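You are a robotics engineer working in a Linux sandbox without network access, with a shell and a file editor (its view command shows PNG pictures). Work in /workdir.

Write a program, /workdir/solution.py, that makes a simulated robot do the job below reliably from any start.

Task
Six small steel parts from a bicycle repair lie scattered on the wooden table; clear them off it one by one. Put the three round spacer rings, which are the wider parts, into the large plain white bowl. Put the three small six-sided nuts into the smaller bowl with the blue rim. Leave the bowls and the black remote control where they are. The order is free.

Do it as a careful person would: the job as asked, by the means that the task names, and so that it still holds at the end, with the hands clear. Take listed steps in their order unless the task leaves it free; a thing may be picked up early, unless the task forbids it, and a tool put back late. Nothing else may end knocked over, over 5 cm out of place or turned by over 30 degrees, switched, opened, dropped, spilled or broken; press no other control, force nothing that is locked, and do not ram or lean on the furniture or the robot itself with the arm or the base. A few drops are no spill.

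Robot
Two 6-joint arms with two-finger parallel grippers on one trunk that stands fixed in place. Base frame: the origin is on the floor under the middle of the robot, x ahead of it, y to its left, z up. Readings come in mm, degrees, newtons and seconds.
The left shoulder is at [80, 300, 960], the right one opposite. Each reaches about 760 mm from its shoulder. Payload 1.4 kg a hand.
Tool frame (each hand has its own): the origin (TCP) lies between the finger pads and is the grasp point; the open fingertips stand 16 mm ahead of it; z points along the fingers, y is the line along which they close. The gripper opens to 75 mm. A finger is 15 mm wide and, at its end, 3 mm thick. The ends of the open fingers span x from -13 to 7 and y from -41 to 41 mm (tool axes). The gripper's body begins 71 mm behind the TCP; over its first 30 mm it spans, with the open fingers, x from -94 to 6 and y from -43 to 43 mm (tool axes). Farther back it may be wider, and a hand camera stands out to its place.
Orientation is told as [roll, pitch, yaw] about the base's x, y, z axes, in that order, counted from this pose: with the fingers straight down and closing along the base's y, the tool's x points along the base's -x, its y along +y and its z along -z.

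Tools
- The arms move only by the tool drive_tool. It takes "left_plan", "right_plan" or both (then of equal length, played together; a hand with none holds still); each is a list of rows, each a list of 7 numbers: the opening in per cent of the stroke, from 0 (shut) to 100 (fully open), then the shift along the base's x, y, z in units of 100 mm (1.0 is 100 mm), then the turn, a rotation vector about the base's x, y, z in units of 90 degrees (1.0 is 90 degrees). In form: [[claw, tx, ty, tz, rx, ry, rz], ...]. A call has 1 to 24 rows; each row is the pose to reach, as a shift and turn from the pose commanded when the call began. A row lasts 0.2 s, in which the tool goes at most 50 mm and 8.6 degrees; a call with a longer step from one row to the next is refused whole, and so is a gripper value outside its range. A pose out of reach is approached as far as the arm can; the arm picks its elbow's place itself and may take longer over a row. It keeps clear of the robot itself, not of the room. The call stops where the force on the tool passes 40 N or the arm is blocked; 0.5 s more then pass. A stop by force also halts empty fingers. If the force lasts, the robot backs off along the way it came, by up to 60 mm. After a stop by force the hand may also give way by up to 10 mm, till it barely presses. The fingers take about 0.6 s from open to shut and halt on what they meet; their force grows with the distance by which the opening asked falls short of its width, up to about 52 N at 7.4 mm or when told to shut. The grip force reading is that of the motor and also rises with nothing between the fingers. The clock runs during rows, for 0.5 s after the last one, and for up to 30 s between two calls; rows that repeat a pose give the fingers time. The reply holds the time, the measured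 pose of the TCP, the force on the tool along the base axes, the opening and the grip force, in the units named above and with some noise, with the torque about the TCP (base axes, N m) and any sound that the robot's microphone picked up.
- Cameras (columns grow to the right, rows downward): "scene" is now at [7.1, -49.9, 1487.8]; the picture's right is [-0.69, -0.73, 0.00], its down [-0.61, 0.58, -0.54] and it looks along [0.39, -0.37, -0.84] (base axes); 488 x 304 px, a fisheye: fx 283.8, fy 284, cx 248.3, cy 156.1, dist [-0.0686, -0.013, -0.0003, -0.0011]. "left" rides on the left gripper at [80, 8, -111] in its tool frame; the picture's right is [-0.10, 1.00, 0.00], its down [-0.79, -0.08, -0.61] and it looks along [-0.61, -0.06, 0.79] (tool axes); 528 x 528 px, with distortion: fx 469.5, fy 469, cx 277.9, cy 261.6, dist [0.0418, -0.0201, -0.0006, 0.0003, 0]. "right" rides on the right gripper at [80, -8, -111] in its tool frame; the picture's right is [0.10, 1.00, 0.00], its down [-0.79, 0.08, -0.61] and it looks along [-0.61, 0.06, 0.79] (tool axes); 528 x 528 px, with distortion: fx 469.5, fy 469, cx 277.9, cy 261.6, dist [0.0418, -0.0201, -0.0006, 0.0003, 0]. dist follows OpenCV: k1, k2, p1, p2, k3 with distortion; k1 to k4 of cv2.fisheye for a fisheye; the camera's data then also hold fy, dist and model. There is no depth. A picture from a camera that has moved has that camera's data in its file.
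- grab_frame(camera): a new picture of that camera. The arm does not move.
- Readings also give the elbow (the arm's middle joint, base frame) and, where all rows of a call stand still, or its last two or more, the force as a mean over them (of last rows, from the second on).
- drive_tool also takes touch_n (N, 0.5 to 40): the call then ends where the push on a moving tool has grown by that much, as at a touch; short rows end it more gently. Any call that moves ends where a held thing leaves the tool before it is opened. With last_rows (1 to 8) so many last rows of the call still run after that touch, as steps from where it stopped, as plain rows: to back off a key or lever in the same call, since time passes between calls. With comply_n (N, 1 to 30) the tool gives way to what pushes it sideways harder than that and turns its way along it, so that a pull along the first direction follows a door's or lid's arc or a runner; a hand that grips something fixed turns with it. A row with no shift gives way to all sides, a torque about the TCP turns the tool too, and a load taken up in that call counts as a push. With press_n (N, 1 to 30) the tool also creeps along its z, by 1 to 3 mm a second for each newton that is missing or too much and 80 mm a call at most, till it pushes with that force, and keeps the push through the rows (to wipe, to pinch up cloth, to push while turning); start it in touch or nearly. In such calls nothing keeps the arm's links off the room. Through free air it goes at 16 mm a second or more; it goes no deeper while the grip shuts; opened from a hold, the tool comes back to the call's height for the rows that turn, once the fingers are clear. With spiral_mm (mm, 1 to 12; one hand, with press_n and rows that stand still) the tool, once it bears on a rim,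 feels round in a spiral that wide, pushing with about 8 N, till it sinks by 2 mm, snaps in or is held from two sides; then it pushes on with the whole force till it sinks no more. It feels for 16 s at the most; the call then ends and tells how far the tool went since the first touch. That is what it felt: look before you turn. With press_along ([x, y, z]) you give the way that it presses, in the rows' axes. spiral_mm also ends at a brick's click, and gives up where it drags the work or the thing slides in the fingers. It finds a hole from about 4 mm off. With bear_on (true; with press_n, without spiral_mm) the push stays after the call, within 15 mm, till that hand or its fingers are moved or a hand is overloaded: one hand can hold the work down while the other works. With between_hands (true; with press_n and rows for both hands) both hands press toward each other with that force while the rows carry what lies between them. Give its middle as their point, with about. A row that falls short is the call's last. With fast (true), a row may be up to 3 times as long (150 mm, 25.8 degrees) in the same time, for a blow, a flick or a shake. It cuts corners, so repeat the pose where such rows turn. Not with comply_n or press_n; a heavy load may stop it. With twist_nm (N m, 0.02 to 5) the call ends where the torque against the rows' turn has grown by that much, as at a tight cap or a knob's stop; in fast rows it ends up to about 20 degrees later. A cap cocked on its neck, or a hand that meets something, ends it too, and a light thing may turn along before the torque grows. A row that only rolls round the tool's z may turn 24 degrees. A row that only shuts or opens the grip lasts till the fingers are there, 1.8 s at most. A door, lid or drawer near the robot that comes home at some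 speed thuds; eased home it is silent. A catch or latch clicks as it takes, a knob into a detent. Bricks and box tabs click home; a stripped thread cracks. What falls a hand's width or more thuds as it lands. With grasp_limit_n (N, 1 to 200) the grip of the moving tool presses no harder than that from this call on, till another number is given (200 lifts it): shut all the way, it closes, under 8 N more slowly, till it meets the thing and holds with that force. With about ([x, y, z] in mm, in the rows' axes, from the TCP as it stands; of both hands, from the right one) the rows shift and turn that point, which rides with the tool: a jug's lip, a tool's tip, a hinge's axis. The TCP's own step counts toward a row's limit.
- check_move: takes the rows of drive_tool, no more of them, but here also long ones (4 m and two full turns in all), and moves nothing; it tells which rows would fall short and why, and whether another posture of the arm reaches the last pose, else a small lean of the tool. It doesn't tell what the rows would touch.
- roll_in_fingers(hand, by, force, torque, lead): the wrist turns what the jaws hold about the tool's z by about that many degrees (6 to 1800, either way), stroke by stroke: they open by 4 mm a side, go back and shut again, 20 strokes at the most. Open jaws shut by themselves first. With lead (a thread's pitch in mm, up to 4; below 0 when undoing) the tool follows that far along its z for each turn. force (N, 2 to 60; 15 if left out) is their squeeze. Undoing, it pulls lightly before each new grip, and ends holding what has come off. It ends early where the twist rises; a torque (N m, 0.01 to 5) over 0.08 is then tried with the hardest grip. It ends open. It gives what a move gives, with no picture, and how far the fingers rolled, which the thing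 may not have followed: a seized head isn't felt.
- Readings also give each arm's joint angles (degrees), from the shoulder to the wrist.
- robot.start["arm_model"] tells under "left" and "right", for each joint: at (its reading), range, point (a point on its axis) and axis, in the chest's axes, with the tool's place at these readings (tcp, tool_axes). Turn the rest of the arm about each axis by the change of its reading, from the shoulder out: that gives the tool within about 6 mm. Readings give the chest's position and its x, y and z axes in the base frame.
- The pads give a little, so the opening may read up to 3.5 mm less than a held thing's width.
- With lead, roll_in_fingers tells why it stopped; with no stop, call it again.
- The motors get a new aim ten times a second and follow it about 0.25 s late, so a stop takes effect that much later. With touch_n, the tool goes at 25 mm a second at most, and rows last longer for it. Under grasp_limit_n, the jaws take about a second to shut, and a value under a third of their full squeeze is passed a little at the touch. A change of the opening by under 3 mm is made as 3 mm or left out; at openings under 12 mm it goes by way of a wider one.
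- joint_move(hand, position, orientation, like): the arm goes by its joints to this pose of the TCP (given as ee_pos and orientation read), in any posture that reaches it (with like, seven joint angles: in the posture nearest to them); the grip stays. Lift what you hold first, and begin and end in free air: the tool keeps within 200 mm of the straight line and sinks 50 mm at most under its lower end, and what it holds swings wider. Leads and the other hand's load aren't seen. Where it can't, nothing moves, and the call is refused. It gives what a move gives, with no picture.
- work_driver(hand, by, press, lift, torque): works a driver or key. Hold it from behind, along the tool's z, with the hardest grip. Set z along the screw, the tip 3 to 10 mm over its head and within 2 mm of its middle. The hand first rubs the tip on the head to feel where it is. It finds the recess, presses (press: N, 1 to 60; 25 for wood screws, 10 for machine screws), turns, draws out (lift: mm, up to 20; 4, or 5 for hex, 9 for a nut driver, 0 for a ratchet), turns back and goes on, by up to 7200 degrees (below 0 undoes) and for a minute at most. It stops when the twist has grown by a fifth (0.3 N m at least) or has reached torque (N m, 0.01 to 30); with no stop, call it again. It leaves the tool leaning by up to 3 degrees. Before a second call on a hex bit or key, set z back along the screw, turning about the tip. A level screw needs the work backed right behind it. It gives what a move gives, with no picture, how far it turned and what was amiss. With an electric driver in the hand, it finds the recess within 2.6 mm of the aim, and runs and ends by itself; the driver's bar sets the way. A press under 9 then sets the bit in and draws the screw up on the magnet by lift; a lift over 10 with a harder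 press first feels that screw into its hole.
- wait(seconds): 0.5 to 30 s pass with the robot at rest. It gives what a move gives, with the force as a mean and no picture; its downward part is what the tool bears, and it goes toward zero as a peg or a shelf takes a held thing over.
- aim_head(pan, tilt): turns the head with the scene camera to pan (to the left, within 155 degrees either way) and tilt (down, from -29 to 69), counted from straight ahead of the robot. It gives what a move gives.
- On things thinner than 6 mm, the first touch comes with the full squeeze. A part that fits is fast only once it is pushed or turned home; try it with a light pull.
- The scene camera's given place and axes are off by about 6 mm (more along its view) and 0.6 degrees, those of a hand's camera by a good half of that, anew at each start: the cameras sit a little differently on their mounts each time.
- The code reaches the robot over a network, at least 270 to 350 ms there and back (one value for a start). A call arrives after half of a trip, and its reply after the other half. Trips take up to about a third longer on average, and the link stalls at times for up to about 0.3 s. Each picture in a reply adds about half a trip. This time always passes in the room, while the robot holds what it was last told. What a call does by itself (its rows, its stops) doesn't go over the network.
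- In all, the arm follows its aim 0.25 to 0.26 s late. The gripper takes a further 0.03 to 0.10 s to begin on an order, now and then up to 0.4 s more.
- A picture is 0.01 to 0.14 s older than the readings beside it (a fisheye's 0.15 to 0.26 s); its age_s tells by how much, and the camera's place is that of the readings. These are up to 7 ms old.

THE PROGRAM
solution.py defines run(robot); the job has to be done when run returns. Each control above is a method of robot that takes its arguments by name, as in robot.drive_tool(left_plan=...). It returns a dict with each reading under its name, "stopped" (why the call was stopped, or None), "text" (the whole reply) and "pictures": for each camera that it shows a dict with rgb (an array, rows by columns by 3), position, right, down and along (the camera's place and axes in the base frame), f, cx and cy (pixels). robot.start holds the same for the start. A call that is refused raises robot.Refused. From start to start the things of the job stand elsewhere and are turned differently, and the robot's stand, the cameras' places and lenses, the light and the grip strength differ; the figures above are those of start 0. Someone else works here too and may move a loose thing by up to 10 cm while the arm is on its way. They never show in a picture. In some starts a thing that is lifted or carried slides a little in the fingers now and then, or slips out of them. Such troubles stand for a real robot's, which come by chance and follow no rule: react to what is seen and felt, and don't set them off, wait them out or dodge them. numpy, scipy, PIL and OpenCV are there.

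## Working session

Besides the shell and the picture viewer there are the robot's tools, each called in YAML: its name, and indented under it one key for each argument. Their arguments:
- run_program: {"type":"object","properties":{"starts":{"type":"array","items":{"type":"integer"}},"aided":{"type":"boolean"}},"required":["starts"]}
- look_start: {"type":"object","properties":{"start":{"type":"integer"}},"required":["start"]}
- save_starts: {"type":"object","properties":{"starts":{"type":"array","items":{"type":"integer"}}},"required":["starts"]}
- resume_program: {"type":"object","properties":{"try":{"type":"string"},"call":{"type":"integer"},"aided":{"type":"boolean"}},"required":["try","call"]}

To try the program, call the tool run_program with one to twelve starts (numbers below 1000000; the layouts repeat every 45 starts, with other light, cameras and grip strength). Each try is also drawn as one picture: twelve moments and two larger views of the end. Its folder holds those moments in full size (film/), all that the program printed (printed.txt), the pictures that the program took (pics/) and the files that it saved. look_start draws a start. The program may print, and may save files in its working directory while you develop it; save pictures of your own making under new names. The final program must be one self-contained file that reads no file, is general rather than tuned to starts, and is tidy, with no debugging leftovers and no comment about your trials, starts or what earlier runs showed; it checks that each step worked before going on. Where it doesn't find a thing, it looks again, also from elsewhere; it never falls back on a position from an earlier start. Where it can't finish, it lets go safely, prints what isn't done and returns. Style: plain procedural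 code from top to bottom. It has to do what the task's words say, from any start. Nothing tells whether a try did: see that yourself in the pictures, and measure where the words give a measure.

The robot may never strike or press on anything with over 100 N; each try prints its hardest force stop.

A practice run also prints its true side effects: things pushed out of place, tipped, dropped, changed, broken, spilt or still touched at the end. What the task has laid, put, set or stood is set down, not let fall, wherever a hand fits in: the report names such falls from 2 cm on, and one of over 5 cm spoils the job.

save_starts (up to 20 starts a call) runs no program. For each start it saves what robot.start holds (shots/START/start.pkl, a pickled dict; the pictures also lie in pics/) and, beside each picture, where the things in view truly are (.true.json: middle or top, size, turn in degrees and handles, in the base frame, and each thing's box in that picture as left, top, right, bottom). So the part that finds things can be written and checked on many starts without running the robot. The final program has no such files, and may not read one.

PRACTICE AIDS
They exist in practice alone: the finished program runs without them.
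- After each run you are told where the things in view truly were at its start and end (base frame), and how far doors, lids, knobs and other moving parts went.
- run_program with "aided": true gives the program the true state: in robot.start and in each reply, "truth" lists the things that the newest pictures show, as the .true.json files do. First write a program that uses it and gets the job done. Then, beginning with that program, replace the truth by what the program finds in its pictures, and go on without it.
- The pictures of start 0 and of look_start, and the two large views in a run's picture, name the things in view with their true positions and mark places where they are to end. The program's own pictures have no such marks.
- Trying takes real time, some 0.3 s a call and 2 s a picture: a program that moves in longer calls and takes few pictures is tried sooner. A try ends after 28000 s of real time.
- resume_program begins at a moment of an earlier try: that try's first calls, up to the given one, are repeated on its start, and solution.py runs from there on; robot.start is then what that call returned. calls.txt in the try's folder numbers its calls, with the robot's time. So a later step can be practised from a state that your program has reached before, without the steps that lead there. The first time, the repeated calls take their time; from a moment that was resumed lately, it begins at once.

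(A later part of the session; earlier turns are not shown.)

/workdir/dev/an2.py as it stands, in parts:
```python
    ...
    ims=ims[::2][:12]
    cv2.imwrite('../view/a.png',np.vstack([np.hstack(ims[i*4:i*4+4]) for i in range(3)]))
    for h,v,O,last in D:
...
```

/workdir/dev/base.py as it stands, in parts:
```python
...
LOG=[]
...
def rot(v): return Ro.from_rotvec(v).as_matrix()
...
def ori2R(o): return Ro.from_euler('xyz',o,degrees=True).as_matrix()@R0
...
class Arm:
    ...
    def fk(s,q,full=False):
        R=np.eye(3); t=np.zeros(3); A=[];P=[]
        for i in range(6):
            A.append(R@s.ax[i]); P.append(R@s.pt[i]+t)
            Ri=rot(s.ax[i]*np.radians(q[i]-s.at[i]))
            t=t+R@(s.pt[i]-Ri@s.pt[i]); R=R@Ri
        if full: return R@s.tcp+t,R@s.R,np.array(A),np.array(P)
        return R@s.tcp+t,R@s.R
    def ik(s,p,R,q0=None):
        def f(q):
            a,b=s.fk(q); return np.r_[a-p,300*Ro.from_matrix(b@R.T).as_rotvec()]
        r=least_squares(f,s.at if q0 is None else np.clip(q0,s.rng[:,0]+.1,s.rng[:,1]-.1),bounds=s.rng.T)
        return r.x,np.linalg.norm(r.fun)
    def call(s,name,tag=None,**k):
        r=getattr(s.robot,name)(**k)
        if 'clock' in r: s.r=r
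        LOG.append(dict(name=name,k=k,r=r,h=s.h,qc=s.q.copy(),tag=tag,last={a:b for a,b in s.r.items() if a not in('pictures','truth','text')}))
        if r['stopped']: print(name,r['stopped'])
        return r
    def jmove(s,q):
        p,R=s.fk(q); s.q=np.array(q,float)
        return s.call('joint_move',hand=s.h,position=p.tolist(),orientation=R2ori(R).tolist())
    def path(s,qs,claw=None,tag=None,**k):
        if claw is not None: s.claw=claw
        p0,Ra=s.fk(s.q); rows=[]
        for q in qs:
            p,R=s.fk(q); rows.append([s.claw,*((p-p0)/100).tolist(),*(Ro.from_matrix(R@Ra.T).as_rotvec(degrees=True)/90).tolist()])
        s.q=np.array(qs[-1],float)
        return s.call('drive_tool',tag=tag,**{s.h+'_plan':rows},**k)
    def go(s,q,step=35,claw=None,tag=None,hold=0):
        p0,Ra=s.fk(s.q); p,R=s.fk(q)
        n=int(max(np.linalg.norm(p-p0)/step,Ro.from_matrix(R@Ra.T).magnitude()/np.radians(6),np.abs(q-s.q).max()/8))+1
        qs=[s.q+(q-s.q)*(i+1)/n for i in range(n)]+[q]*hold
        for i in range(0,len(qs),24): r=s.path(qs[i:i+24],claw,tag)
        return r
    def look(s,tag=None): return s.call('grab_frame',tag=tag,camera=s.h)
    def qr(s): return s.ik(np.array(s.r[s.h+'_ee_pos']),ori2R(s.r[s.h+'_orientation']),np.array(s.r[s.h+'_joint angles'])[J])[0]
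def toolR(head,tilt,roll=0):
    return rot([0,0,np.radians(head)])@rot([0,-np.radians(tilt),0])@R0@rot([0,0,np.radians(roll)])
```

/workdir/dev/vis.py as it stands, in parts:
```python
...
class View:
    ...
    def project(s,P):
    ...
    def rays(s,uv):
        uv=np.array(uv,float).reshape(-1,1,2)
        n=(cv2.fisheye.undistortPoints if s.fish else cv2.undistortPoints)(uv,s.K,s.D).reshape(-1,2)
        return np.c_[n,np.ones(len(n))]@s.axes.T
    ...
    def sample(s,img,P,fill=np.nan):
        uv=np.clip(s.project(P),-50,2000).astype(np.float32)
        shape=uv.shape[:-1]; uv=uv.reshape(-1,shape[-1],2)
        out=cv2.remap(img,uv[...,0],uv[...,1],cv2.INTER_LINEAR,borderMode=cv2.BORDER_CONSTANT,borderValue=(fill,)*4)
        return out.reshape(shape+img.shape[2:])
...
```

```bash
cd /workdir; cat dev/base.py > solution.py; cat >> solution.py <<'E'
def run(robot):
    A={h:Arm(robot.start,h,robot) for h in ('left','right')}
    L,R=A['left'],A['right']
    def to(a,p,Rm,claw=None,**k):
        q,e=a.ik(np.array(p,float),Rm,a.q); print('ik',q.round(0),round(e,2))
        if e<1: a.go(q,claw=claw,**k)
        return e<1
    L.jmove(np.array([0,5,90,85,90,0.])); R.jmove(np.array([0,5,90,85,90,0.]))
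    R.call('aim_head',pan=0,tilt=55)
    # left camera looks at the right hand from the side
    to(L,[330,150,1060],toolR(-75,48),claw=100)
    to(R,[380,-130,980],toolR(0,0)); L.look('side')
    to(R,[380,-130,980],toolR(0,0),claw=30); L.look('side')
    to(R,[380,-130,980],toolR(85,0),claw=100); L.look('front')
    to(R,[380,-130,980],toolR(85,0),claw=30); L.look('front'); R.look('own')
    to(R,[380,-130,980],toolR(85,0),claw=0); L.look('front')
    to(R,[380,-130,980],toolR(-70,0),claw=100); L.look('back'); R.look('own')
    L.go(np.array([-28,-10,104,86,90,0.]))
    to(R,[380,-200,980],toolR(0,0),claw=40)
    # table probes at several tilts
    for tilt,rad in ((0,450),(30,560),(45,620),(50,640),(55,650),(60,670)):
        Rm=toolR(-12,tilt); xy=np.array([60,-300])+rad*np.array([np.cos(np.radians(-12)),np.sin(np.radians(-12))])
        if not to(R,np.r_[xy,850]-16*Rm[:,2],Rm): continue
        for z in (815,800,790,780,772,765,758,751,744,737):
            q,e=R.ik(np.r_[xy,z]-16*Rm[:,2],Rm,R.q); r=R.go(q,step=8,hold=1,tag='probe')
            Rr=ori2R(r['right_orientation']); tip=np.array(r['right_ee_pos'])+16*Rr[:,2]
            print(tilt,z,tip.round(1),'tilt %.1f'%np.degrees(np.arccos(-Rr[2,2])),r['right_ft_force'],r['right_ft_torque'],(R.qr()-q).round(1))
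            if r['stopped']: R.q=R.qr(); break
            if r['right_ft_force'][2]>10: break
        R.look('down')
        to(R,np.r_[xy,850]-16*Rm[:,2],Rm)
    pickle.dump((robot.start,LOG),open('log.pkl','wb'))
E
python3 - <<'E'
import sys; sys.path.insert(0,'/workdir/dev')
from base import *
st=pickle.load(open('/workdir/shots/21/start.pkl','rb'))
L,R=Arm(st,'left'),Arm(st,'right')
print(L.ik(np.array([330,150,1060.]),toolR(-75,48)))
for h in (0,85,-70): print(R.ik(np.array([380,-130,980.]),toolR(h,0)))
E
```

```text
(array([ 13.50422149, -10.79434285, 103.14620285,  59.72220572,
        49.22715819, -50.9344796 ]), np.float64(5.04089969819718e-13))
(array([25.06052391, 29.85907708, 66.79709559, 83.34704843, 89.99824696,
       25.05314214]), np.float64(3.2983475604194023e-13))
(array([ 33.46478911,  26.26429172,  72.17209005,  81.56691874,
        89.99806137, -51.54259265]), np.float64(1.8417712491392627e-11))
(array([21.0208056 , 19.22045941, 82.07113965, 78.71175403, 89.99836534,
       91.01342382]), np.float64(6.24144215407436e-13))
```

run_program:
  starts: [21]
  aided: true

```text
start 21: the program ran to its end; ended at 141 s after 97 calls; force stops 0; side effects: none; picture: runs/007_start21/film.png
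truly, at the start (base frame, mm): stem spacer middle [420.0, 191.0, 765.0], turned -136.0 degrees; cereal bowl middle [633.0, 35.0, 796.0], turned 157.0 degrees; stem spacer middle [485.0, 91.0, 765.0], turned 49.0 degrees; stem spacer middle [347.0, -53.0, 765.0], turned 33.0 degrees; axle nut middle [381.0, -190.0, 764.0], turned -86.0 degrees; prep bowl middle [568.0, -159.0, 786.0], turned 122.0 degrees; axle nut middle [425.0, -181.0, 764.0], turned 57.0 degrees; axle nut middle [512.0, -282.0, 764.0], turned 39.0 degrees
truly, at the end (base frame, mm): stem spacer middle [420.0, 191.0, 765.0], turned -136.0 degrees; cereal bowl middle [633.0, 35.0, 796.0], turned 157.0 degrees; stem spacer middle [485.0, 91.0, 765.0], turned 49.0 degrees; stem spacer middle [347.0, -53.0, 765.0], turned 33.0 degrees; axle nut middle [381.0, -190.0, 764.0], turned -86.0 degrees; prep bowl middle [568.0, -159.0, 786.0], turned 122.0 degrees; axle nut middle [425.0, -181.0, 764.0], turned 57.0 degrees; axle nut middle [512.0, -282.0, 764.0], turned 39.0 degrees
, 0.03] [-0.  -0.9 -0.2  0.4 -0.1  0. ]
50 751 [ 693.5 -434.5  768. ] tilt 52.1 [-9.4, 2.0, 4.7] [0.04, 0.09, -0.06] [-0.  -1.3 -0.1 -0.7 -0.1  0. ]
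50 744 [ 697.3 -434.9  768.2] tilt 53.3 [-4.1, 1.0, 5.1] [0.05, 0.03, 0.0] [ 0.  -1.8  0.  -1.5 -0.1  0.1]
50 737 [ 700.8 -435.3  768. ] tilt 54.4 [-4.9, 0.8, 4.1] [0.06, 0.03, 0.0] [ 0.  -2.3  0.2 -2.3 -0.2  0. ]
ik [-12.  53.  68.  10.  90.   0.] 0.0
ik [-12.  52.  72.   1.  90.   0.] 0.0
55 815 [ 698.1 -434.8  824.9] tilt 55.7 [0.7, 0.1, 2.0] [0.02, 0.07, 0.0] [ 0.  -0.8 -0.3  0.4 -0.2  0. ]
55 800 [ 698.6 -435.2  809.6] tilt 55.8 [0.6, -0.3, 2.5] [0.01, 0.06, 0.01] [-0.  -0.8 -0.3  0.2 -0.2 -0. ]
55 790 [ 698.  -435.   800.4] tilt 55.9 [0.5, 0.0, 1.8] [0.04, 0.06, 0.0] [-0.  -1.1  0.2 -0.  -0.2 -0. ]
55 780 [ 698.2 -435.4  790.6] tilt 55.8 [0.3, 0.0, 0.8] [0.02, 0.07, -0.03] [-0.  -1.   0.   0.2 -0.2 -0. ]
55 772 [ 698.3 -434.9  783.1] tilt 55.8 [0.4, -0.8, 1.7] [0.03, 0.07, 0.0] [ 0.  -1.1  0.1  0.3 -0.2  0. ]
55 765 [ 697.1 -435.   773.1] tilt 55.5 [-0.8, 0.3, 2.3] [0.05, 0.07, 0.03] [-0.  -0.9  0.2  0.2 -0.2 -0. ]
55 758 [ 698.5 -435.3  769.2] tilt 55.9 [-3.1, 0.5, 1.9] [0.02, 0.1, -0.01] [-0.  -1.2  0.2  0.1 -0.2 -0. ]
55 751 [ 699.7 -435.7  769. ] tilt 56.3 [-6.3, 0.5, 6.5] [0.11, 0.52, -0.02] [-0.  -1.9  0.3  0.3 -0.2 -0. ]
55 744 [ 700.2 -435.4  768.1] tilt 56.3 [-8.8, 1.7, 7.6] [0.18, 0.86, 0.02] [ 0.  -2.7  0.3  1.1 -0.2  0. ]
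55 737 [ 701.4 -436.   767.8] tilt 56.3 [-7.6, 1.6, 11.4] [0.29, 1.32, 0.03] [-0.  -3.4  0.   2.1 -0.2 -0. ]
ik [-12.  52.  72.   1.  90.   0.] 0.0
ik [-12.  55.  71.  -6.  90.   0.] 0.0
60 815 [ 717.4 -439.4  824.6] tilt 60.5 [0.2, 1.0, 1.9] [0.01, 0.07, -0.01] [-0.  -0.8 -0.5  0.7 -0.2 -0. ]
60 800 [ 717.9 -439.2  810. ] tilt 60.5 [1.3, 0.3, 1.3] [0.0, 0.08, 0.0] [-0.  -0.8 -0.6  0.8 -0.2 -0. ]
60 790 [ 717.5 -439.8  799.6] tilt 60.5 [-0.2, 0.8, 2.9] [0.01, 0.08, -0.01] [-0.  -0.8 -0.4  0.7 -0.2  0. ]
60 780 [ 716.8 -438.6  787.9] tilt 60.3 [-2.2, 0.1, 2.2] [0.03, 0.07, 0.04] [ 0.  -0.8 -0.1  0.6 -0.2  0. ]
60 772 [ 715.4 -439.   780.3] tilt 60.0 [-5.9, 0.4, 3.6] [0.07, 0.38, -0.01] [-0.  -1.1  0.2  1.  -0.2 -0. ]
60 765 [ 715.8 -438.5  780.1] tilt 60.0 [-8.0, 0.2, 6.6] [0.15, 0.69, -0.04] [ 0.  -2.   0.2  1.8 -0.2  0. ]
60 758 [ 716.6 -438.5  780.1] tilt 60.2 [-8.5, 1.1, 9.3] [0.29, 1.25, 0.0] [ 0.  -2.9  0.3  2.4 -0.2  0. ]
60 751 [ 717.4 -438.8  779.2] tilt 60.0 [-11.0, 2.2, 11.2] [0.37, 1.67, 0.02] [ 0.  -3.6 -0.   3.6 -0.2  0. ]
ik [-12.  55.  71.  -6.  90.   0.] 0.0
```

```bash
cd /workdir/runs/007_start21; cat printed.txt; ls pics/*.png
```

```text
ik [ 14. -11. 103.  60.  49. -51.] 0.0
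ik [25. 30. 67. 83. 90. 25.] 0.0
ik [25. 30. 67. 83. 90. 25.] 0.0
ik [ 33.  26.  72.  82.  90. -52.] 0.0
ik [ 33.  26.  72.  82.  90. -52.] 0.0
ik [ 33.  26.  72.  82.  90. -52.] 0.0
ik [21. 19. 82. 79. 90. 91.] 0.0
ik [15. 24. 76. 80. 90. 15.] 0.0
ik [-12.  57.  46.  77.  90.   0.] 0.0
0 815 [ 502.3 -393.9  822.3] tilt 0.8 [-0.7, 0.3, 1.6] [-0.02, 0.06, -0.06] [ 0.  -0.8 -0.3  0.3  0.1  0.2]
0 800 [ 502.6 -393.9  807.6] tilt 0.8 [-0.2, 1.2, 1.1] [0.0, 0.03, -0.03] [ 0.  -0.8 -0.4  0.4  0.1  0.2]
0 790 [ 502.3 -393.9  796.7] tilt 0.8 [-0.6, 0.0, 1.5] [-0.04, 0.04, -0.02] [ 0.  -0.9  0.   0.1  0.1  0.2]
0 780 [ 501.9 -394.4  786. ] tilt 0.7 [-8.0, 1.9, 2.3] [-0.03, -0.03, -0.09] [-0.  -0.8  0.1  0.   0.1  0.2]
0 772 [ 503.8 -394.3  779.1] tilt 0.9 [0.5, 0.3, 1.4] [-0.02, 0.0, -0.04] [ 0.  -0.7 -0.5  0.3  0.1  0.2]
0 765 [ 502.4 -394.   771.4] tilt 0.8 [-1.0, -0.5, 1.8] [-0.02, 0.03, -0.05] [ 0.  -0.9  0.2 -0.   0.1  0.1]
0 758 [ 503.  -394.   764.6] tilt 0.8 [-0.8, 0.8, 1.7] [0.02, 0.05, -0.02] [ 0.1 -0.8 -0.1  0.1  0.1  0.2]
0 751 [ 503.4 -394.3  760.1] tilt 0.9 [-1.5, -0.5, 3.3] [-0.01, -0.03, -0.02] [ 0.  -1.1 -0.2  0.4  0.1  0.2]
0 744 [ 503.7 -393.5  759.6] tilt 0.9 [1.3, -0.1, 5.5] [-0.03, 0.09, -0.03] [ 0.1 -1.6 -0.6  1.4  0.1  0.2]
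0 737 [ 503.2 -394.3  759.3] tilt 0.9 [-0.6, -0.9, 7.2] [-0.06, 0.09, -0.01] [ 0.  -2.4 -0.7  2.2  0.1  0.2]
ik [-12.  57.  46.  77.  90.   0.] 0.0
ik [-12.  49.  63.  38.  90.   0.] 0.0
30 815 [ 611.3 -417.2  825.3] tilt 30.8 [0.0, -0.2, 2.8] [0.02, 0.04, -0.02] [ 0.  -0.5 -1.1  0.9  0.1  0.1]
30 800 [ 610.5 -416.7  809. ] tilt 30.6 [0.1, -0.8, 1.5] [0.02, 0.08, 0.0] [ 0.  -0.6 -0.8  0.8  0.1  0.1]
30 790 [ 610.3 -416.8  798.8] tilt 30.6 [-0.4, 0.1, 1.7] [0.04, 0.06, -0.01] [ 0.  -0.7 -0.6  0.7  0.1  0.1]
30 780 [ 611.  -417.4  788.5] tilt 30.5 [4.4, -1.1, 1.0] [0.01, 0.08, -0.04] [-0.  -0.4 -1.1  1.   0.   0.1]
30 772 [ 610.5 -416.1  780.7] tilt 30.5 [-0.2, 0.0, 1.6] [0.0, 0.03, 0.03] [ 0.1 -0.6 -0.7  0.9  0.1  0.1]
30 765 [ 610.  -416.8  773.2] tilt 30.5 [-0.6, -0.5, 2.0] [-0.01, 0.05, -0.01] [ 0.  -0.7 -0.5  0.7  0.1  0.1]
30 758 [ 610.7 -416.7  765.9] tilt 30.5 [1.3, 0.6, 1.9] [-0.01, 0.04, -0.01] [ 0.1 -0.5 -0.7  0.8  0.1  0.1]
30 751 [ 612.8 -416.   765.2] tilt 31.0 [5.1, -1.5, 4.2] [0.07, 0.1, 0.04] [ 0.2 -1.2 -0.8  1.   0.1  0.1]
30 744 [ 613.7 -416.6  764.5] tilt 31.2 [-0.9, -0.2, 5.8] [0.07, 0.14, 0.06] [ 0.1 -1.8 -1.1  1.7  0.1  0.1]
30 737 [ 616.6 -417.2  764. ] tilt 32.0 [-2.1, 0.7, 6.9] [0.06, 0.16, 0.02] [ 0.1 -2.5 -0.9  1.5 -0.1  0.1]
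ik [-12.  49.  63.  38.  90.   0.] 0.0
ik [-12.  51.  67.  17.  90.   0.] 0.0
45 815 [ 668.6 -427.5  822.9] tilt 45.7 [6.4, -1.8, 2.2] [0.04, 0.12, 0.02] [ 0.1 -0.7 -0.1  0.1 -0.1  0. ]
45 800 [ 668.9 -428.5  808.7] tilt 45.7 [0.3, 0.6, 1.7] [0.05, 0.08, 0.01] [ 0.1 -0.7 -0.3  0.3 -0.1  0. ]
45 790 [ 670.1 -428.3  799.2] tilt 45.7 [0.5, -0.6, 1.9] [0.06, 0.07, 0.0] [ 0.1 -0.6 -0.7  0.6 -0.   0.1]
45 780 [ 668.8 -428.2  789.9] tilt 45.7 [0.0, -0.1, 1.2] [0.06, 0.08, 0.0] [ 0.1 -1.  -0.1  0.4 -0.   0.1]
45 772 [ 668.2 -428.4  780.2] tilt 45.4 [-3.2, 0.1, 1.9] [0.02, 0.06, 0.02] [ 0.1 -0.8 -0.3  0.6 -0.1  0. ]
45 765 [ 668.5 -428.2  774.3] tilt 45.6 [-0.1, -0.3, 1.2] [0.04, 0.04, 0.01] [ 0.1 -1.  -0.   0.4 -0.   0.1]
45 758 [ 669.3 -429.   767.8] tilt 45.8 [-0.9, 0.4, 1.7] [0.01, 0.06, 0.0] [ 0.  -1.  -0.1  0.2 -0.1  0. ]
45 751 [ 671.3 -429.3  767.2] tilt 46.3 [-4.8, 1.3, 3.8] [0.04, 0.11, 0.0] [ 0.  -1.6 -0.2  0.4 -0.1  0. ]
45 744 [ 678.8 -430.5  767.5] tilt 48.2 [-5.1, 2.2, 4.3] [0.07, 0.05, 0.02] [ 0.1 -1.7 -0.4 -1.1 -0.   0.1]
45 737 [ 684.4 -431.6  767.1] tilt 49.6 [-2.6, 0.2, 4.6] [0.03, 0.0, 0.02] [ 0.1 -1.9 -0.7 -2.  -0.   0.1]
ik [-12.  51.  67.  17.  90.   0.] 0.0
ik [-12.  53.  68.  10.  90.   0.] 0.0
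50 815 [ 688.1 -433.2  824.9] tilt 50.6 [-3.3, 1.0, 1.5] [0.01, 0.02, -0.01] [-0.  -0.8 -0.5  0.7 -0.1  0.1]
50 800 [ 688.  -433.1  808.9] tilt 50.6 [-0.8, -0.4, 2.5] [0.05, 0.04, -0.03] [-0.  -0.8 -0.3  0.4 -0.1  0.1]
50 790 [ 687.8 -432.9  799.9] tilt 50.6 [0.6, -0.4, 1.8] [0.05, 0.07, 0.0] [ 0.  -1.  -0.1  0.5 -0.1  0.1]
50 780 [ 688.1 -433.   788.8] tilt 50.5 [-3.8, 0.9, 1.7] [0.01, 0.07, 0.03] [ 0.  -0.8 -0.3  0.6 -0.1  0.1]
50 772 [ 688.  -433.   781.2] tilt 50.6 [-1.4, -0.3, 2.5] [0.0, 0.07, -0.01] [-0.  -0.9 -0.   0.4 -0.2 -0. ]
50 765 [ 687.5 -432.5  772.5] tilt 50.3 [-0.8, 0.0, 2.3] [0.04, 0.02, 0.03] [ 0.  -0.8 -0.2  0.6 -0.2  0. ]
50 758 [ 689.2 -433.5  768.6] tilt 50.8 [-3.7, 0.5, 2.5] [0.03, 0.08, 0.03] [-0.  -0.9 -0.2  0.4 -0.1  0. ]
50 751 [ 693.5 -434.5  768. ] tilt 52.1 [-9.4, 2.0, 4.7] [0.04, 0.09, -0.06] [-0.  -1.3 -0.1 -0.7 -0.1  0. ]
50 744 [ 697.3 -434.9  768.2] tilt 53.3 [-4.1, 1.0, 5.1] [0.05, 0.03, 0.0] [ 0.  -1.8  0.  -1.5 -0.1  0.1]
50 737 [ 700.8 -435.3  768. ] tilt 54.4 [-4.9, 0.8, 4.1] [0.06, 0.03, 0.0] [ 0.  -2.3  0.2 -2.3 -0.2  0. ]
ik [-12.  53.  68.  10.  90.   0.] 0.0
ik [-12.  52.  72.   1.  90.   0.] 0.0
55 815 [ 698.1 -434.8  824.9] tilt 55.7 [0.7, 0.1, 2.0] [0.02, 0.07, 0.0] [ 0.  -0.8 -0.3  0.4 -0.2  0. ]
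55 800 [ 698.6 -435.2  809.6] tilt 55.8 [0.6, -0.3, 2.5] [0.01, 0.06, 0.01] [-0.  -0.8 -0.3  0.2 -0.2 -0. ]
55 790 [ 698.  -435.   800.4] tilt 55.9 [0.5, 0.0, 1.8] [0.04, 0.06, 0.0] [-0.  -1.1  0.2 -0.  -0.2 -0. ]
55 780 [ 698.2 -435.4  790.6] tilt 55.8 [0.3, 0.0, 0.8] [0.02, 0.07, -0.03] [-0.  -1.   0.   0.2 -0.2 -0. ]
55 772 [ 698.3 -434.9  783.1] tilt 55.8 [0.4, -0.8, 1.7] [0.03, 0.07, 0.0] [ 0.  -1.1  0.1  0.3 -0.2  0. ]
55 765 [ 697.1 -435.   773.1] tilt 55.5 [-0.8, 0.3, 2.3] [0.05, 0.07, 0.03] [-0.  -0.9  0.2  0.2 -0.2 -0. ]
55 758 [ 698.5 -435.3  769.2] tilt 55.9 [-3.1, 0.5, 1.9] [0.02, 0.1, -0.01] [-0.  -1.2  0.2  0.1 -0.2 -0. ]
55 751 [ 699.7 -435.7  769. ] tilt 56.3 [-6.3, 0.5, 6.5] [0.11, 0.52, -0.02] [-0.  -1.9  0.3  0.3 -0.2 -0. ]
55 744 [ 700.2 -435.4  768.1] tilt 56.3 [-8.8, 1.7, 7.6] [0.18, 0.86, 0.02] [ 0.  -2.7  0.3  1.1 -0.2  0. ]
55 737 [ 701.4 -436.   767.8] tilt 56.3 [-7.6, 1.6, 11.4] [0.29, 1.32, 0.03] [-0.  -3.4  0.   2.1 -0.2 -0. ]
ik [-12.  52.  72.   1.  90.   0.] 0.0
ik [-12.  55.  71.  -6.  90.   0.] 0.0
60 815 [ 717.4 -439.4  824.6] tilt 60.5 [0.2, 1.0, 1.9] [0.01, 0.07, -0.01] [-0.  -0.8 -0.5  0.7 -0.2 -0. ]
60 800 [ 717.9 -439.2  810. ] tilt 60.5 [1.3, 0.3, 1.3] [0.0, 0.08, 0.0] [-0.  -0.8 -0.6  0.8 -0.2 -0. ]
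60 790 [ 717.5 -439.8  799.6] tilt 60.5 [-0.2, 0.8, 2.9] [0.01, 0.08, -0.01] [-0.  -0.8 -0.4  0.7 -0.2  0. ]
60 780 [ 716.8 -438.6  787.9] tilt 60.3 [-2.2, 0.1, 2.2] [0.03, 0.07, 0.04] [ 0.  -0.8 -0.1  0.6 -0.2  0. ]
60 772 [ 715.4 -439.   780.3] tilt 60.0 [-5.9, 0.4, 3.6] [0.07, 0.38, -0.01] [-0.  -1.1  0.2  1.  -0.2 -0. ]
60 765 [ 715.8 -438.5  780.1] tilt 60.0 [-8.0, 0.2, 6.6] [0.15, 0.69, -0.04] [ 0.  -2.   0.2  1.8 -0.2  0. ]
60 758 [ 716.6 -438.5  780.1] tilt 60.2 [-8.5, 1.1, 9.3] [0.29, 1.25, 0.0] [ 0.  -2.9  0.3  2.4 -0.2  0. ]
60 751 [ 717.4 -438.8  779.2] tilt 60.0 [-11.0, 2.2, 11.2] [0.37, 1.67, 0.02] [ 0.  -3.6 -0.   3.6 -0.2  0. ]
ik [-12.  55.  71.  -6.  90.   0.] 0.0
pics/000_left.png
pics/000_right.png
pics/000_scene.png
pics/007_left.png
pics/009_left.png
pics/012_left.png
pics/014_left.png
pics/015_right.png
pics/017_left.png
pics/021_left.png
pics/022_right.png
pics/040_right.png
pics/056_right.png
pics/072_right.png
pics/088_right.png
pics/103_right.png
pics/116_right.png
```

```bash
cd /workdir/dev; python3 - <<'E'
from vis import *
from base import *
st,L=pickle.load(open('../runs/007_start21/log.pkl','rb'))
ims=[];last=None
for e in L:
    if 'right_ee_pos' in e['r']: last=e['r']
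    if e['name']=='grab_frame' and e['h']=='left':
        v=View(e['r']['pictures']['left']); p=np.array(last['right_ee_pos']); R=ori2R(last['right_orientation'])
        a=np.arange(-130,130,.5); b=np.arange(-230,50,.5); A,B=np.meshgrid(a,b)
        P=np.stack([A,0*A,B],-1) if e['tag']=='side' else np.stack([0*A,A,B],-1)
        im=v.sample(v.rgb,p+P@R.T,0)[...,::-1]; im=(255*(im/255)**.55).astype(np.uint8).copy()
        for g in range(-120,130,20):
            cv2.line(im,(2*(g+130),0),(2*(g+130),8 if g else 560),(0,255,0),1); cv2.putText(im,str(g),(2*(g+130)-12,20),0,.35,(0,0,255))
        for g in range(-220,50,20):
            cv2.line(im,(0,2*(g+230)),(8 if g else 520,2*(g+230)),(0,255,0),1); cv2.putText(im,str(g),(10,2*(g+230)+3),0,.35,(0,0,255))
        ims.append(im)
cv2.imwrite('../view/a.png',np.vstack([np.hstack(ims[:3]),np.hstack(ims[3:6])]))
E
```

```text
(no output)
```

View /workdir/view/a.png

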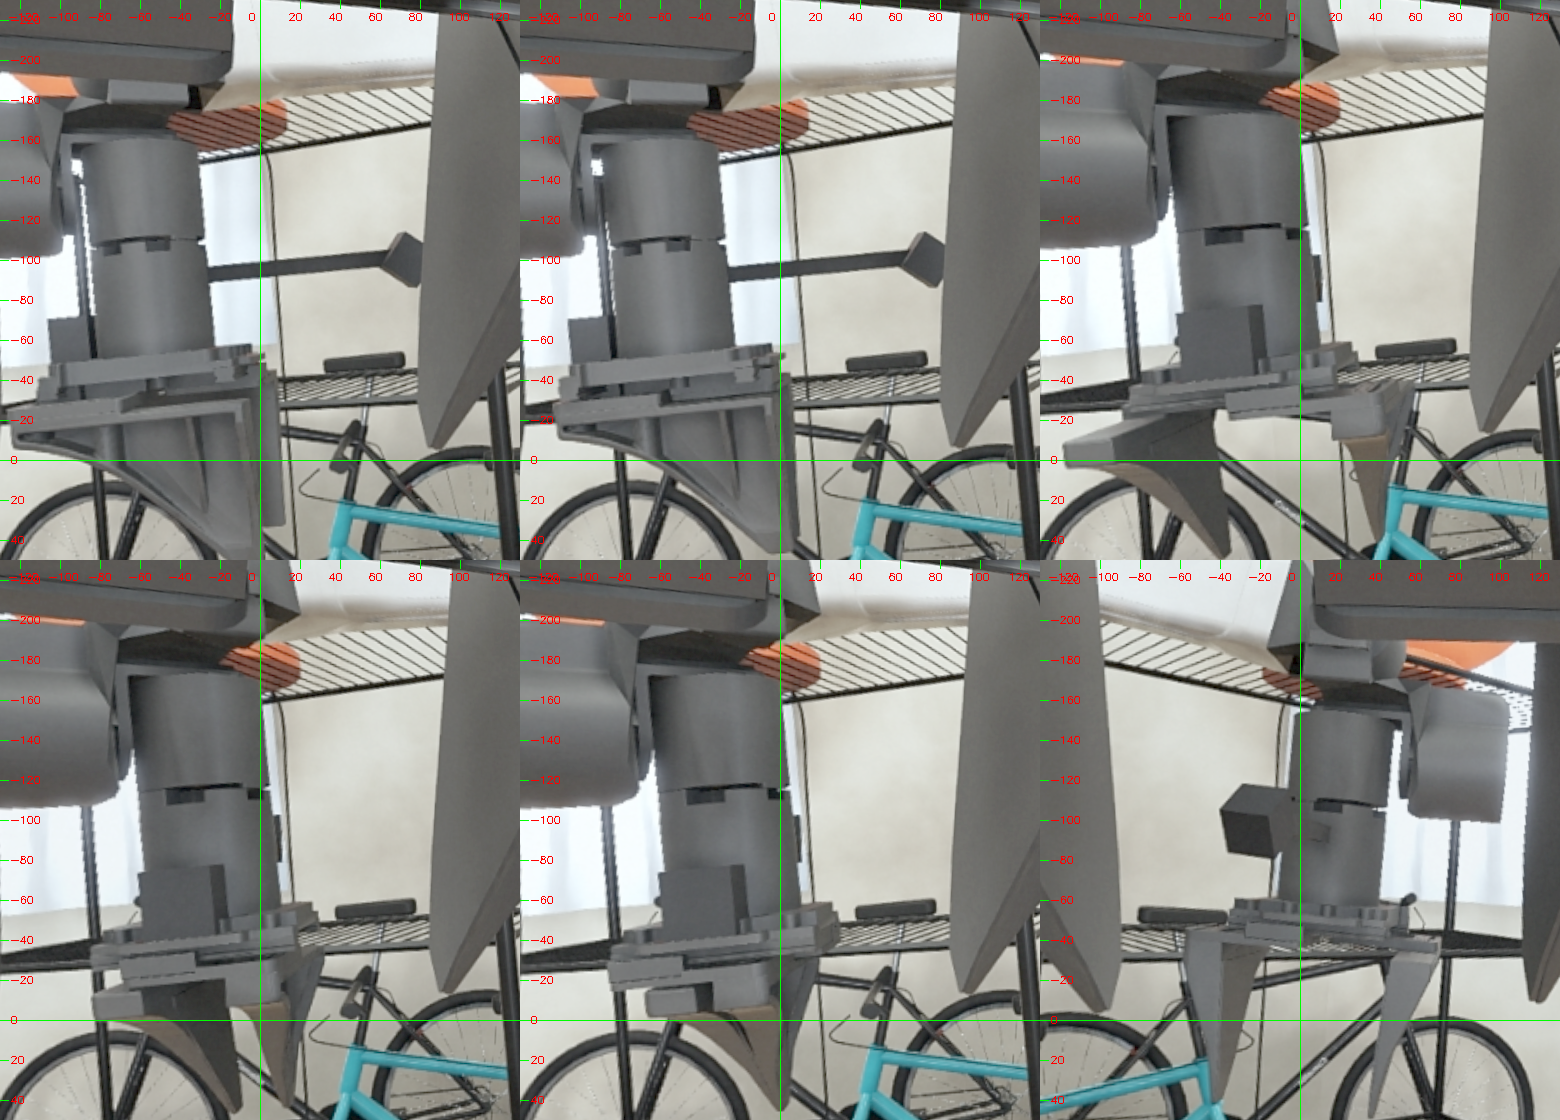

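```bash
cd /workdir/dev; cat > tips.py <<'E'
from vis import *
from base import *
np.set_printoptions(precision=1,suppress=True,linewidth=200)
def find_tip(rgb,guess):
    g=cv2.GaussianBlur(rgb.astype(np.float32).max(2),(0,0),.7)
    u,v=np.round(guess).astype(int)
    box=g[v-35:v+55,u-40:u+40]
    dark=np.percentile(box[60:],10); light=np.median(box[:20])
    if light<dark+70: return None
    lab,n=ndi.label(box<(dark+light)/2)
    ids=lab[-1][lab[-1]>0]
    if not len(ids): return None
    m=lab==np.bincount(ids).argmax()
    rows=np.flatnonzero(m.sum(1)>=3); top=rows[0]
    if top<3 or top>65 or m[top+2].sum()>16 or m[top+14].sum()>30: return None
    sub=np.clip((light-box)/(light-dark),0,1)*ndi.binary_dilation(m,iterations=2)
    cx=(sub[top+1:top+5]*np.arange(80)).sum()/sub[top+1:top+5].sum()
    col=box[top-3:top+4,int(round(cx))-1:int(round(cx))+2].mean(1)
    ty=top-3+np.interp(-(dark+light)/2,-np.minimum.accumulate(col),np.arange(7))
    return np.array([u-40+cx,v-35+ty])
if __name__=='__main__':
  for h in ('right','left'):
    P=[];M=[]
    for s in list(range(48))+[90,91]:
        st=pickle.load(open(f'../shots/{s}/start.pkl','rb')); v=View(st['pictures'][h])
        p=np.array(st[h+'_ee_pos']); R=ori2R(st[h+'_orientation']); M.append(np.r_[R.T@(v.pos-p),(R.T@v.axes).ravel()])
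        t=[find_tip(v.rgb,v.project(p+R@np.array([2,sg*39,16]))) for sg in (-1,1)]
        if any(x is None for x in t): continue
        d=v.rays(t)@R; o=R.T@(v.pos-p)
        # depth so that both tips share x and z: solve with separation 78
        A=np.c_[-d[0],d[1]]; k=np.linalg.lstsq(A,[0,78,0],rcond=None)[0]
        a,b=o+k[0]*d[0],o+k[1]*d[1]; P.append(np.r_[(a+b)/2,(b-a)[[0,2]],np.linalg.norm(t[0]-t[1])])
    P=np.array(P); print(h,len(P),P.mean(0),P.std(0)); print(np.mean(M,0).round(4).tolist(),np.std(M,0)[:3])
  st,L=pickle.load(open('../runs/007_start21/log.pkl','rb'))
  for e in L:
    if e['name']=='grab_frame' and e['h']=='right':
        v=View(e['r']['pictures']['right']); la=e['last']; p=np.array(la['right_ee_pos']); R=ori2R(la['right_orientation']); w=la['right_width']
        print(w,[find_tip(v.rgb,v.project(p+R@np.array([2,sg*(w/2+1.5),16]))) for sg in (-1,1)])
  v=View(st['pictures']['right']); print([find_tip(v.rgb,g) for g in ((158,205),(402,225))])
E
python3 tips.py
python3 - <<'E'
import sys; sys.path.insert(0,'/workdir/dev')
from vis import *
from base import *
# side views of the bowls, rectified into the vertical plane through the bowl's axis
st,L=pickle.load(open('../runs/005_start26/log.pkl','rb'))
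G=[e for e in L if e['name']=='grab_frame' and e['k']['camera']!='scene']
X={'left':[-1.15,0.64,-0.13,1.19,-1.37,0.45,-1.76,1.78,-4.6,0.24,-0.11,-0.11],'right':[0.44,0.85,0.31,-0.21,2.07,2.53,-6.27,2.43,2.08,-0.2,0.27,0.03]}
out=[]
PROF={'cereal bowl':[(34,0),(36,5),(50,14),(62,29),(70,48),(75,71)],'prep bowl':[(24,0),(26,4),(36,11),(44,22),(49,36),(52,51)]}
for k,name in ((2,'cereal bowl'),(14,'cereal bowl'),(20,'cereal bowl'),(14,'prep bowl'),(16,'prep bowl'),(18,'prep bowl')):
    e=G[k]; h=e['h']; a=Arm(st,h); a.r=e['last']; q=a.qr(); p,R=a.fk(q); v=View(e['r']['pictures'][h]); x=np.array(X[h])
    t,M=R.T@(v.pos-p),R.T@v.axes; p,R=a.fk(q+x[:6]); v.pos=p+R@(t+x[6:9]); v.axes=R@rot(np.radians(x[9:]))@M
    c=np.array([t for t in e['r']['truth'] if t['name']==name][0]['centre']); u=v.project(c); Z=2 if name[0]=='c' else 2.5
    W=np.array([[Z,0,260-Z*u[0]],[0,Z,200-Z*u[1]]]); im=cv2.warpAffine(v.rgb[...,::-1].copy(),W,(520,400),flags=cv2.INTER_CUBIC)
    for r,z in PROF[name]:
        an=np.arange(0,6.28,.12)
        for w in v.project(np.c_[c[0]+r*np.cos(an),c[1]+r*np.sin(an),760+z+0*an])@W[:,:2].T+W[:,2]: cv2.circle(im,tuple(np.round(w).astype(int)),1,(0,0,255),-1)
    out.append(im[::-1,::-1])
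cv2.imwrite('../view/a.png',np.vstack([np.hstack(out[:3]),np.hstack(out[3:])]))
E
```

```text
right 32 [  6.6  -0.9  12.8  -0.1  -0.1 256.9] [2.9 1.4 4.2 0.2 0.1 8.6]
[80.3927, -7.8559, -110.8454, 0.0976, -0.7871, -0.6091, 0.9952, 0.077, 0.06, -0.0004, -0.612, 0.7909] [0.6 0.7 0.2]
left 30 [  6.8   0.1  14.5   0.5   0.3 255.1] [3.5 2.1 4.4 1.  0.6 9.3]
[80.4277, 7.8404, -110.4551, -0.0974, -0.7871, -0.6091, 0.9952, -0.0772, -0.0593, -0.0003, -0.6119, 0.7909] [0.3 0.3 0.2]
22.9 [array([238.5, 197.6]), array([322.5, 205.3])]
75.0 [array([152.6, 189.2]), array([404.7, 212.6])]
30.4 [None, None]
30.4 [array([226.3, 195.7]), array([333.9, 205.6])]
30.4 [array([226.3, 196.1]), array([334.4, 206.2])]
30.4 [array([226.3, 196.2]), array([334.5, 206.5])]
30.4 [array([226.3, 196.3]), array([334.5, 206.6])]
30.4 [array([226.2, 196.1]), array([334.4, 206. ])]
[array([152.6, 189.2]), array([404.7, 212.7])]
```

View /workdir/view/a.png

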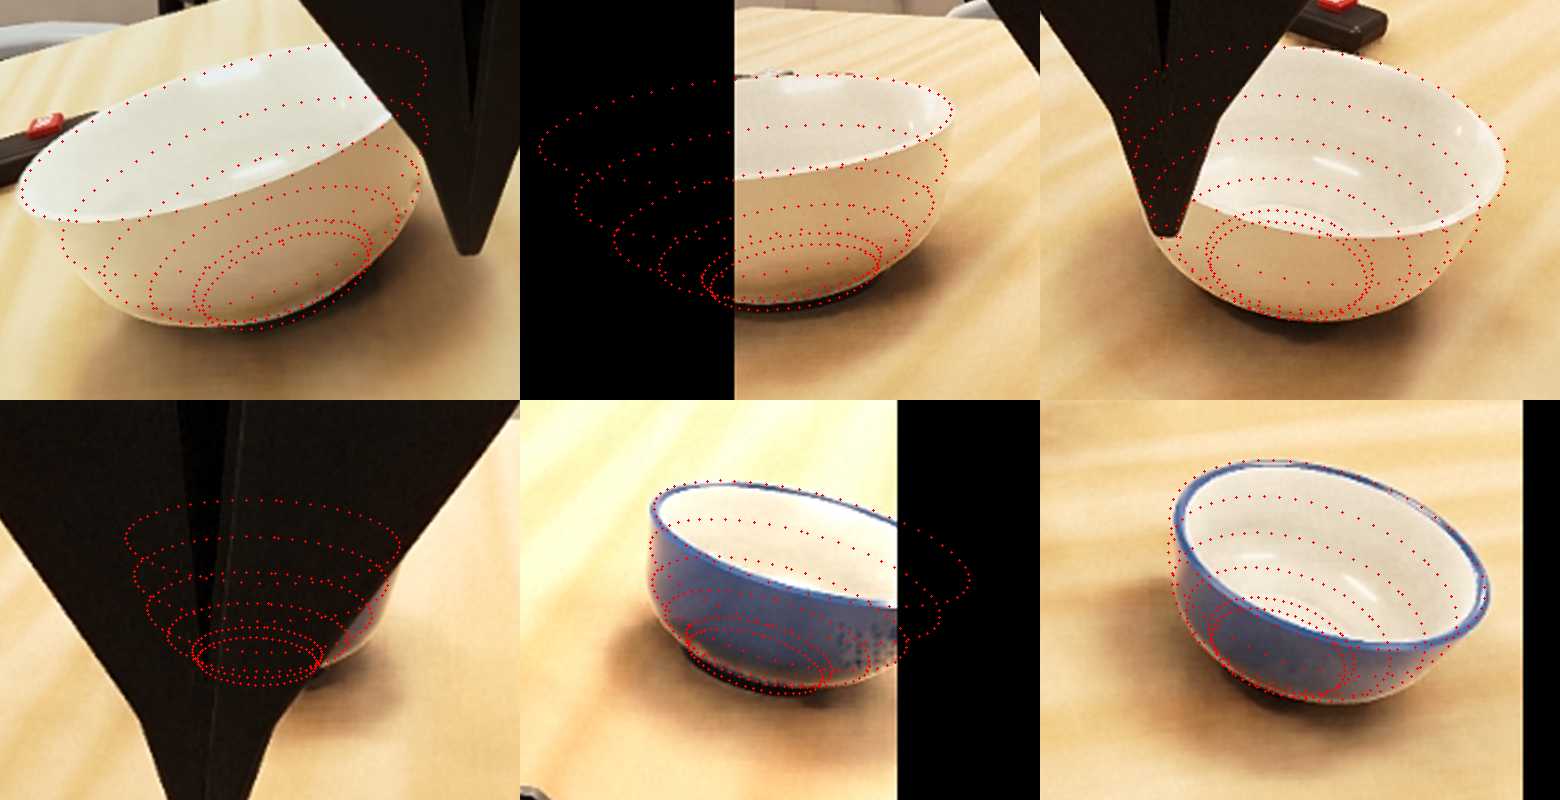

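```bash
cd /workdir/dev; mkdir -p src; cat > src/10_head.py <<'E'
"""Clears three spacer rings and three nuts off a table, each kind into its bowl.

The head camera finds the things roughly. The hand cameras find them exactly, and their
pictures also calibrate the arms, whose readings are some millimetres and degrees off.
Lengths are in mm and angles in degrees; places are in the base frame.
"""
from types import SimpleNamespace as Record

import cv2
import numpy as np
from scipy import ndimage
from scipy.optimize import least_squares, minimize
from scipy.spatial.transform import Rotation

# ---------------------------------------------------------------- the things of the job

TABLE = 760.0  # nominal height of the table top; the calibration takes up any difference
RADIUS = {"ring": 17.0, "nut": 10.2, "white bowl": 75.0, "blue bowl": 52.0}
HEIGHT = {"ring": 10.0, "nut": 8.0, "white bowl": 71.0, "blue bowl": 51.0}
BOWL_FOR = {"ring": "white bowl", "nut": "blue bowl"}
PARTS_OF_A_KIND = 3
E
cat > src/20_geom.py <<'E'


# ---------------------------------------------------------------- geometry

def turn(vector):
    """Rotation matrices from rotation vectors."""
    vector = np.asarray(vector, float)
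    flat = Rotation.from_rotvec(vector.reshape(-1, 3), degrees=True).as_matrix()
    return flat.reshape(vector.shape[:-1] + (3, 3))


def turn_vector(matrix):
    return Rotation.from_matrix(matrix).as_rotvec(degrees=True)


def apply(matrix, vector):
    return np.einsum("...ij,...j->...i", matrix, vector)


def length(vector):
    return np.linalg.norm(vector, axis=-1)


def bearing(vector):
    return np.degrees(np.arctan2(vector[..., 1], vector[..., 0]))


def direction(angle):
    return np.stack([np.cos(np.radians(angle)), np.sin(np.radians(angle))], -1)


def at_height(xy, z):
    xy = np.asarray(xy, float)
    return np.concatenate([xy, np.broadcast_to(z, xy.shape[:-1])[..., None]], -1)


def combinations(*choices):
    return [grid.ravel().astype(float) for grid in np.meshgrid(*choices, indexing="ij")]
E
cat > src/30_cam.py <<'E'


# ---------------------------------------------------------------- cameras

def make_view(picture):
    """A picture with its camera, as warmth (wood is warm, steel and china are not) and light."""
    rgb = cv2.GaussianBlur(np.asarray(picture["rgb"], np.float32), (0, 0), 0.6)
    axes = np.array([picture["right"], picture["down"], picture["along"]], float).T
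    return Record(
        rgb=rgb,
        warmth=np.log((0.6 * rgb[..., 0] + 0.4 * rgb[..., 1] + 12) / (rgb[..., 2] + 12)),
        light=np.log(rgb.mean(2) + 25),
        place=np.array(picture["position"], float),
        axes=Rotation.from_matrix(axes).as_matrix(),
        focal=np.array([picture["f"], picture.get("fy", picture["f"])], float),
        centre=np.array([picture["cx"], picture["cy"]], float),
        dist=np.array(picture.get("dist", [0.0] * 5), float),
        fisheye=picture.get("model") == "fisheye",
        usable=np.ones(rgb.shape[:2], np.float32))


def project(view, points):
    """Pixels at which points appear."""
    seen = (np.asarray(points, float) - view.place) @ view.axes
    flat = seen[..., :2] / np.maximum(seen[..., 2:], 1e-3)
    square = (flat ** 2).sum(-1, keepdims=True)
    if view.fisheye:
        angle = np.arctan(np.sqrt(square))
        flat = flat * angle * np.polyval([*view.dist[3::-1], 1], angle ** 2) / np.sqrt(square + 1e-12)
    else:
        flat = flat * np.polyval([view.dist[1], view.dist[0], 1], np.minimum(square, 1.2))
    return view.centre + view.focal * flat


def sight_line(view, pixel):
    """The line of sight through a pixel, in the camera's axes."""
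    matrix = np.array([[view.focal[0], 0, view.centre[0]], [0, view.focal[1], view.centre[1]], [0, 0, 1]])
    pixel = np.array(pixel, float).reshape(1, 1, 2)
    if view.fisheye:
        flat = cv2.fisheye.undistortPoints(pixel, matrix, view.dist[:4])
    else:
        flat = cv2.undistortPoints(pixel, matrix, np.r_[view.dist[:2], 0, 0])
    line = np.r_[flat.ravel(), 1]
    return line / length(line)


def sample(view, image, points):
    """An image's values at rows and columns of points; NaN outside the picture."""
    pixels = np.clip(project(view, points), -50, 5000).astype(np.float32)
    return cv2.remap(image, pixels[..., 0], pixels[..., 1], cv2.INTER_LINEAR,
                     borderMode=cv2.BORDER_CONSTANT, borderValue=np.nan)


def level_grid(middle, half, step, z):
    """Points of a level square around a place."""
    ticks = np.arange(-int(half / step), int(half / step) + 1) * step
    return at_height(np.stack(np.meshgrid(middle[0] + ticks, middle[1] + ticks, indexing="ij"), -1), z)
E
cat > src/40_scene.py <<'E'


# ---------------------------------------------------------------- finding things

def ring_mean(image, inner, outer):
    """Mean of an image over a ring around each pixel (radii in pixels)."""
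    ticks = np.arange(-int(outer), int(outer) + 1)
    radius = np.hypot(*np.meshgrid(ticks, ticks))
    kernel = ((radius >= inner) & (radius <= outer)).astype(np.float32)
    return cv2.filter2D(image.astype(np.float32), -1, kernel / kernel.sum(), borderType=cv2.BORDER_CONSTANT)


def table_pixels(view):
    """Pixels that show bare table: bright, and warmer than white."""
    red = view.rgb[..., 0]
    bright = red > 0.5 * np.percentile(red, 92)
    return (bright & (view.warmth > 0.08)).astype(np.float32)


def rough_bowls(view):
    """Both bowls in a picture of the head camera: white discs at the height of their rims."""
    step, found = 4.0, {}
    wood = table_pixels(view)
    bright = view.light > np.percentile(view.light, 90) - 0.45
    blue = np.clip(-view.warmth / 0.25, 0, 1) * (view.rgb[..., 2] > 50) * (view.rgb[..., 2] > view.rgb[..., 1] * 1.08)
    for kind in ("blue bowl", "white bowl"):
        radius = RADIUS[kind] / step
        grid = level_grid((600, 0), 750, step, TABLE + HEIGHT[kind])
        warmth, lit, bare, bluish = (np.nan_to_num(sample(view, image.astype(np.float32), grid))
                                     for image in (np.clip(view.warmth, 0, 0.45), bright, wood, blue))
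        inside = ring_mean(warmth, 0, radius * 0.9)
        score = (ring_mean(warmth, radius * 1.05, radius * 1.4) - inside) * ring_mean(lit, 0, radius * 0.85) ** 2
        score *= ring_mean(bare, radius * 1.5, radius * 2.2) > 0.55
        if kind == "blue bowl":
            score *= np.minimum(ring_mean(bluish, radius * 0.9, radius * 1.45) / 0.05, 1)
        elif "blue bowl" in found:
            score *= length(grid[..., :2] - found["blue bowl"]) > 110
        if score.max() > 0.04:
            found[kind] = grid[np.unravel_index(score.argmax(), score.shape)][:2]
    return found
E
cat > t_scene.py <<'E'
import glob,pickle,json,sys,os
exec(''.join(open(f).read() for f in sorted(glob.glob('/workdir/dev/src/*.py'))))
np.set_printoptions(precision=1,suppress=True,linewidth=200)
def scenes():
    for s in list(range(48))+[90,91]:
        st=pickle.load(open(f'../shots/{s}/start.pkl','rb'))
        yield s,st['pictures']['scene'],json.load(open(f'../shots/{s}/pics/000_scene.true.json'))['things']
    for s in (0,14,26):
        st,L=pickle.load(open(f'../runs/005_start{s}/log.pkl','rb'))
        e=[e for e in L if e['name']=='grab_frame'][0]['r']; yield f'p{s}',e['pictures']['scene'],e['truth']
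NAME={'stem spacer':'ring','axle nut':'nut','cereal bowl':'white bowl','prep bowl':'blue bowl'}
if __name__=='__main__':
  for s,pic,T in scenes():
    v=make_view(pic); b=rough_bowls(v); o=[]
    for t in T:
        k=NAME[t['name']]
        if 'bowl' in k:
            bx=t.get('box',[0]*4); o.append(f"{k[:4]} {b[k]-t['centre'][:2] if k in b else 'MISS %d'%(bx[2]-bx[0])}")
    print(s,*o,end=' | ')
E
python3 t_scene.py
```

```text
0 whit [ 4. -7.] blue [ 2. -4.] | 1 whit [3. 5.] blue [2. 5.] | 2 whit [2. 5.] blue MISS 32 | 3 whit [-7.  0.] blue [-5.  5.] | 4 whit [  7. -12.] blue [11.  2.] | 5 whit [11. -1.] blue [11. -3.] | 6 whit [-210.   56.] blue MISS 35 | 7 whit [ 3. -3.] blue [ 6. -3.] | 8 whit [ -6. -10.] blue [ 2. -3.] | 9 whit [-9.  5.] blue [-4.  5.] | 10 whit [-4.  5.] blue MISS 32 | 11 whit [-3.  6.] blue [-1. 22.] | 12 whit [-4. -4.] blue [-6. -1.] | 13 whit [ 5. 18.] blue MISS 24 | 14 whit [4. 6.] blue MISS 35 | 15 whit [-9.  7.] blue [-9.  8.] | 16 whit [-13.   4.] blue [-12.   2.] | 17 whit [-17.   9.] blue MISS 35 | 18 whit [14. 11.] blue MISS 0 | 19 whit [-6. -1.] blue [-8. -1.] | 20 whit [ -4. -10.] blue MISS 32 | 21 whit [-5. -7.] blue [-8. -5.] | 22 whit [10.  9.] blue [12. -4.] | 23 whit [1. 3.] blue MISS 34 | 24 whit [-1.  6.] blue [8. 7.] | 25 whit [ 3. 11.] | 26 whit [-43. 349.] blue MISS 22 | 27 whit [10.  2.] blue MISS 33 | 28 whit [1. 7.] blue MISS 30 | 29 whit [-222.  -44.] blue MISS 8 | 30 whit [ 2. 10.] blue [ 6. 14.] | 31 whit [7. 0.] blue [10. 11.] | 32 whit [-7.  8.] blue MISS 30 | 33 whit [ 0. 13.] blue MISS 29 | 34 whit [-7. -5.] blue MISS 20 | 35 whit [-7. -2.] blue MISS 34 | 36 whit [-212.  461.] blue MISS 37 | 37 whit [188. 238.] blue MISS 33 | 38 whit [-9. -4.] blue [-10.   1.] | 39 whit [-244.    2.] blue MISS 31 | 40 whit [-8.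  2.] blue MISS 36 | 41 whit [ 6. -2.] blue MISS 34 | 42 whit [-5.  4.] blue MISS 31 | 43 whit [-11.   0.] blue [-9. -1.] | 44 whit [-17.  10.] blue [-8.  9.] | 45 whit [-16.   9.] blue [-18.  12.] | 46 whit [-1.  1.] blue [6. 1.] | 47 whit [-14.   1.] blue MISS 33 | 90 whit [-8.  9.] blue [-10.  16.] | 91 whit [-5.  5.] blue MISS 33 | p0 whit [ 0. -3.] blue [-2.  0.] | p14 whit [4. 6.] blue [5. 3.] | p26 whit [-11.   1.] blue [-11.   0.] | 
```

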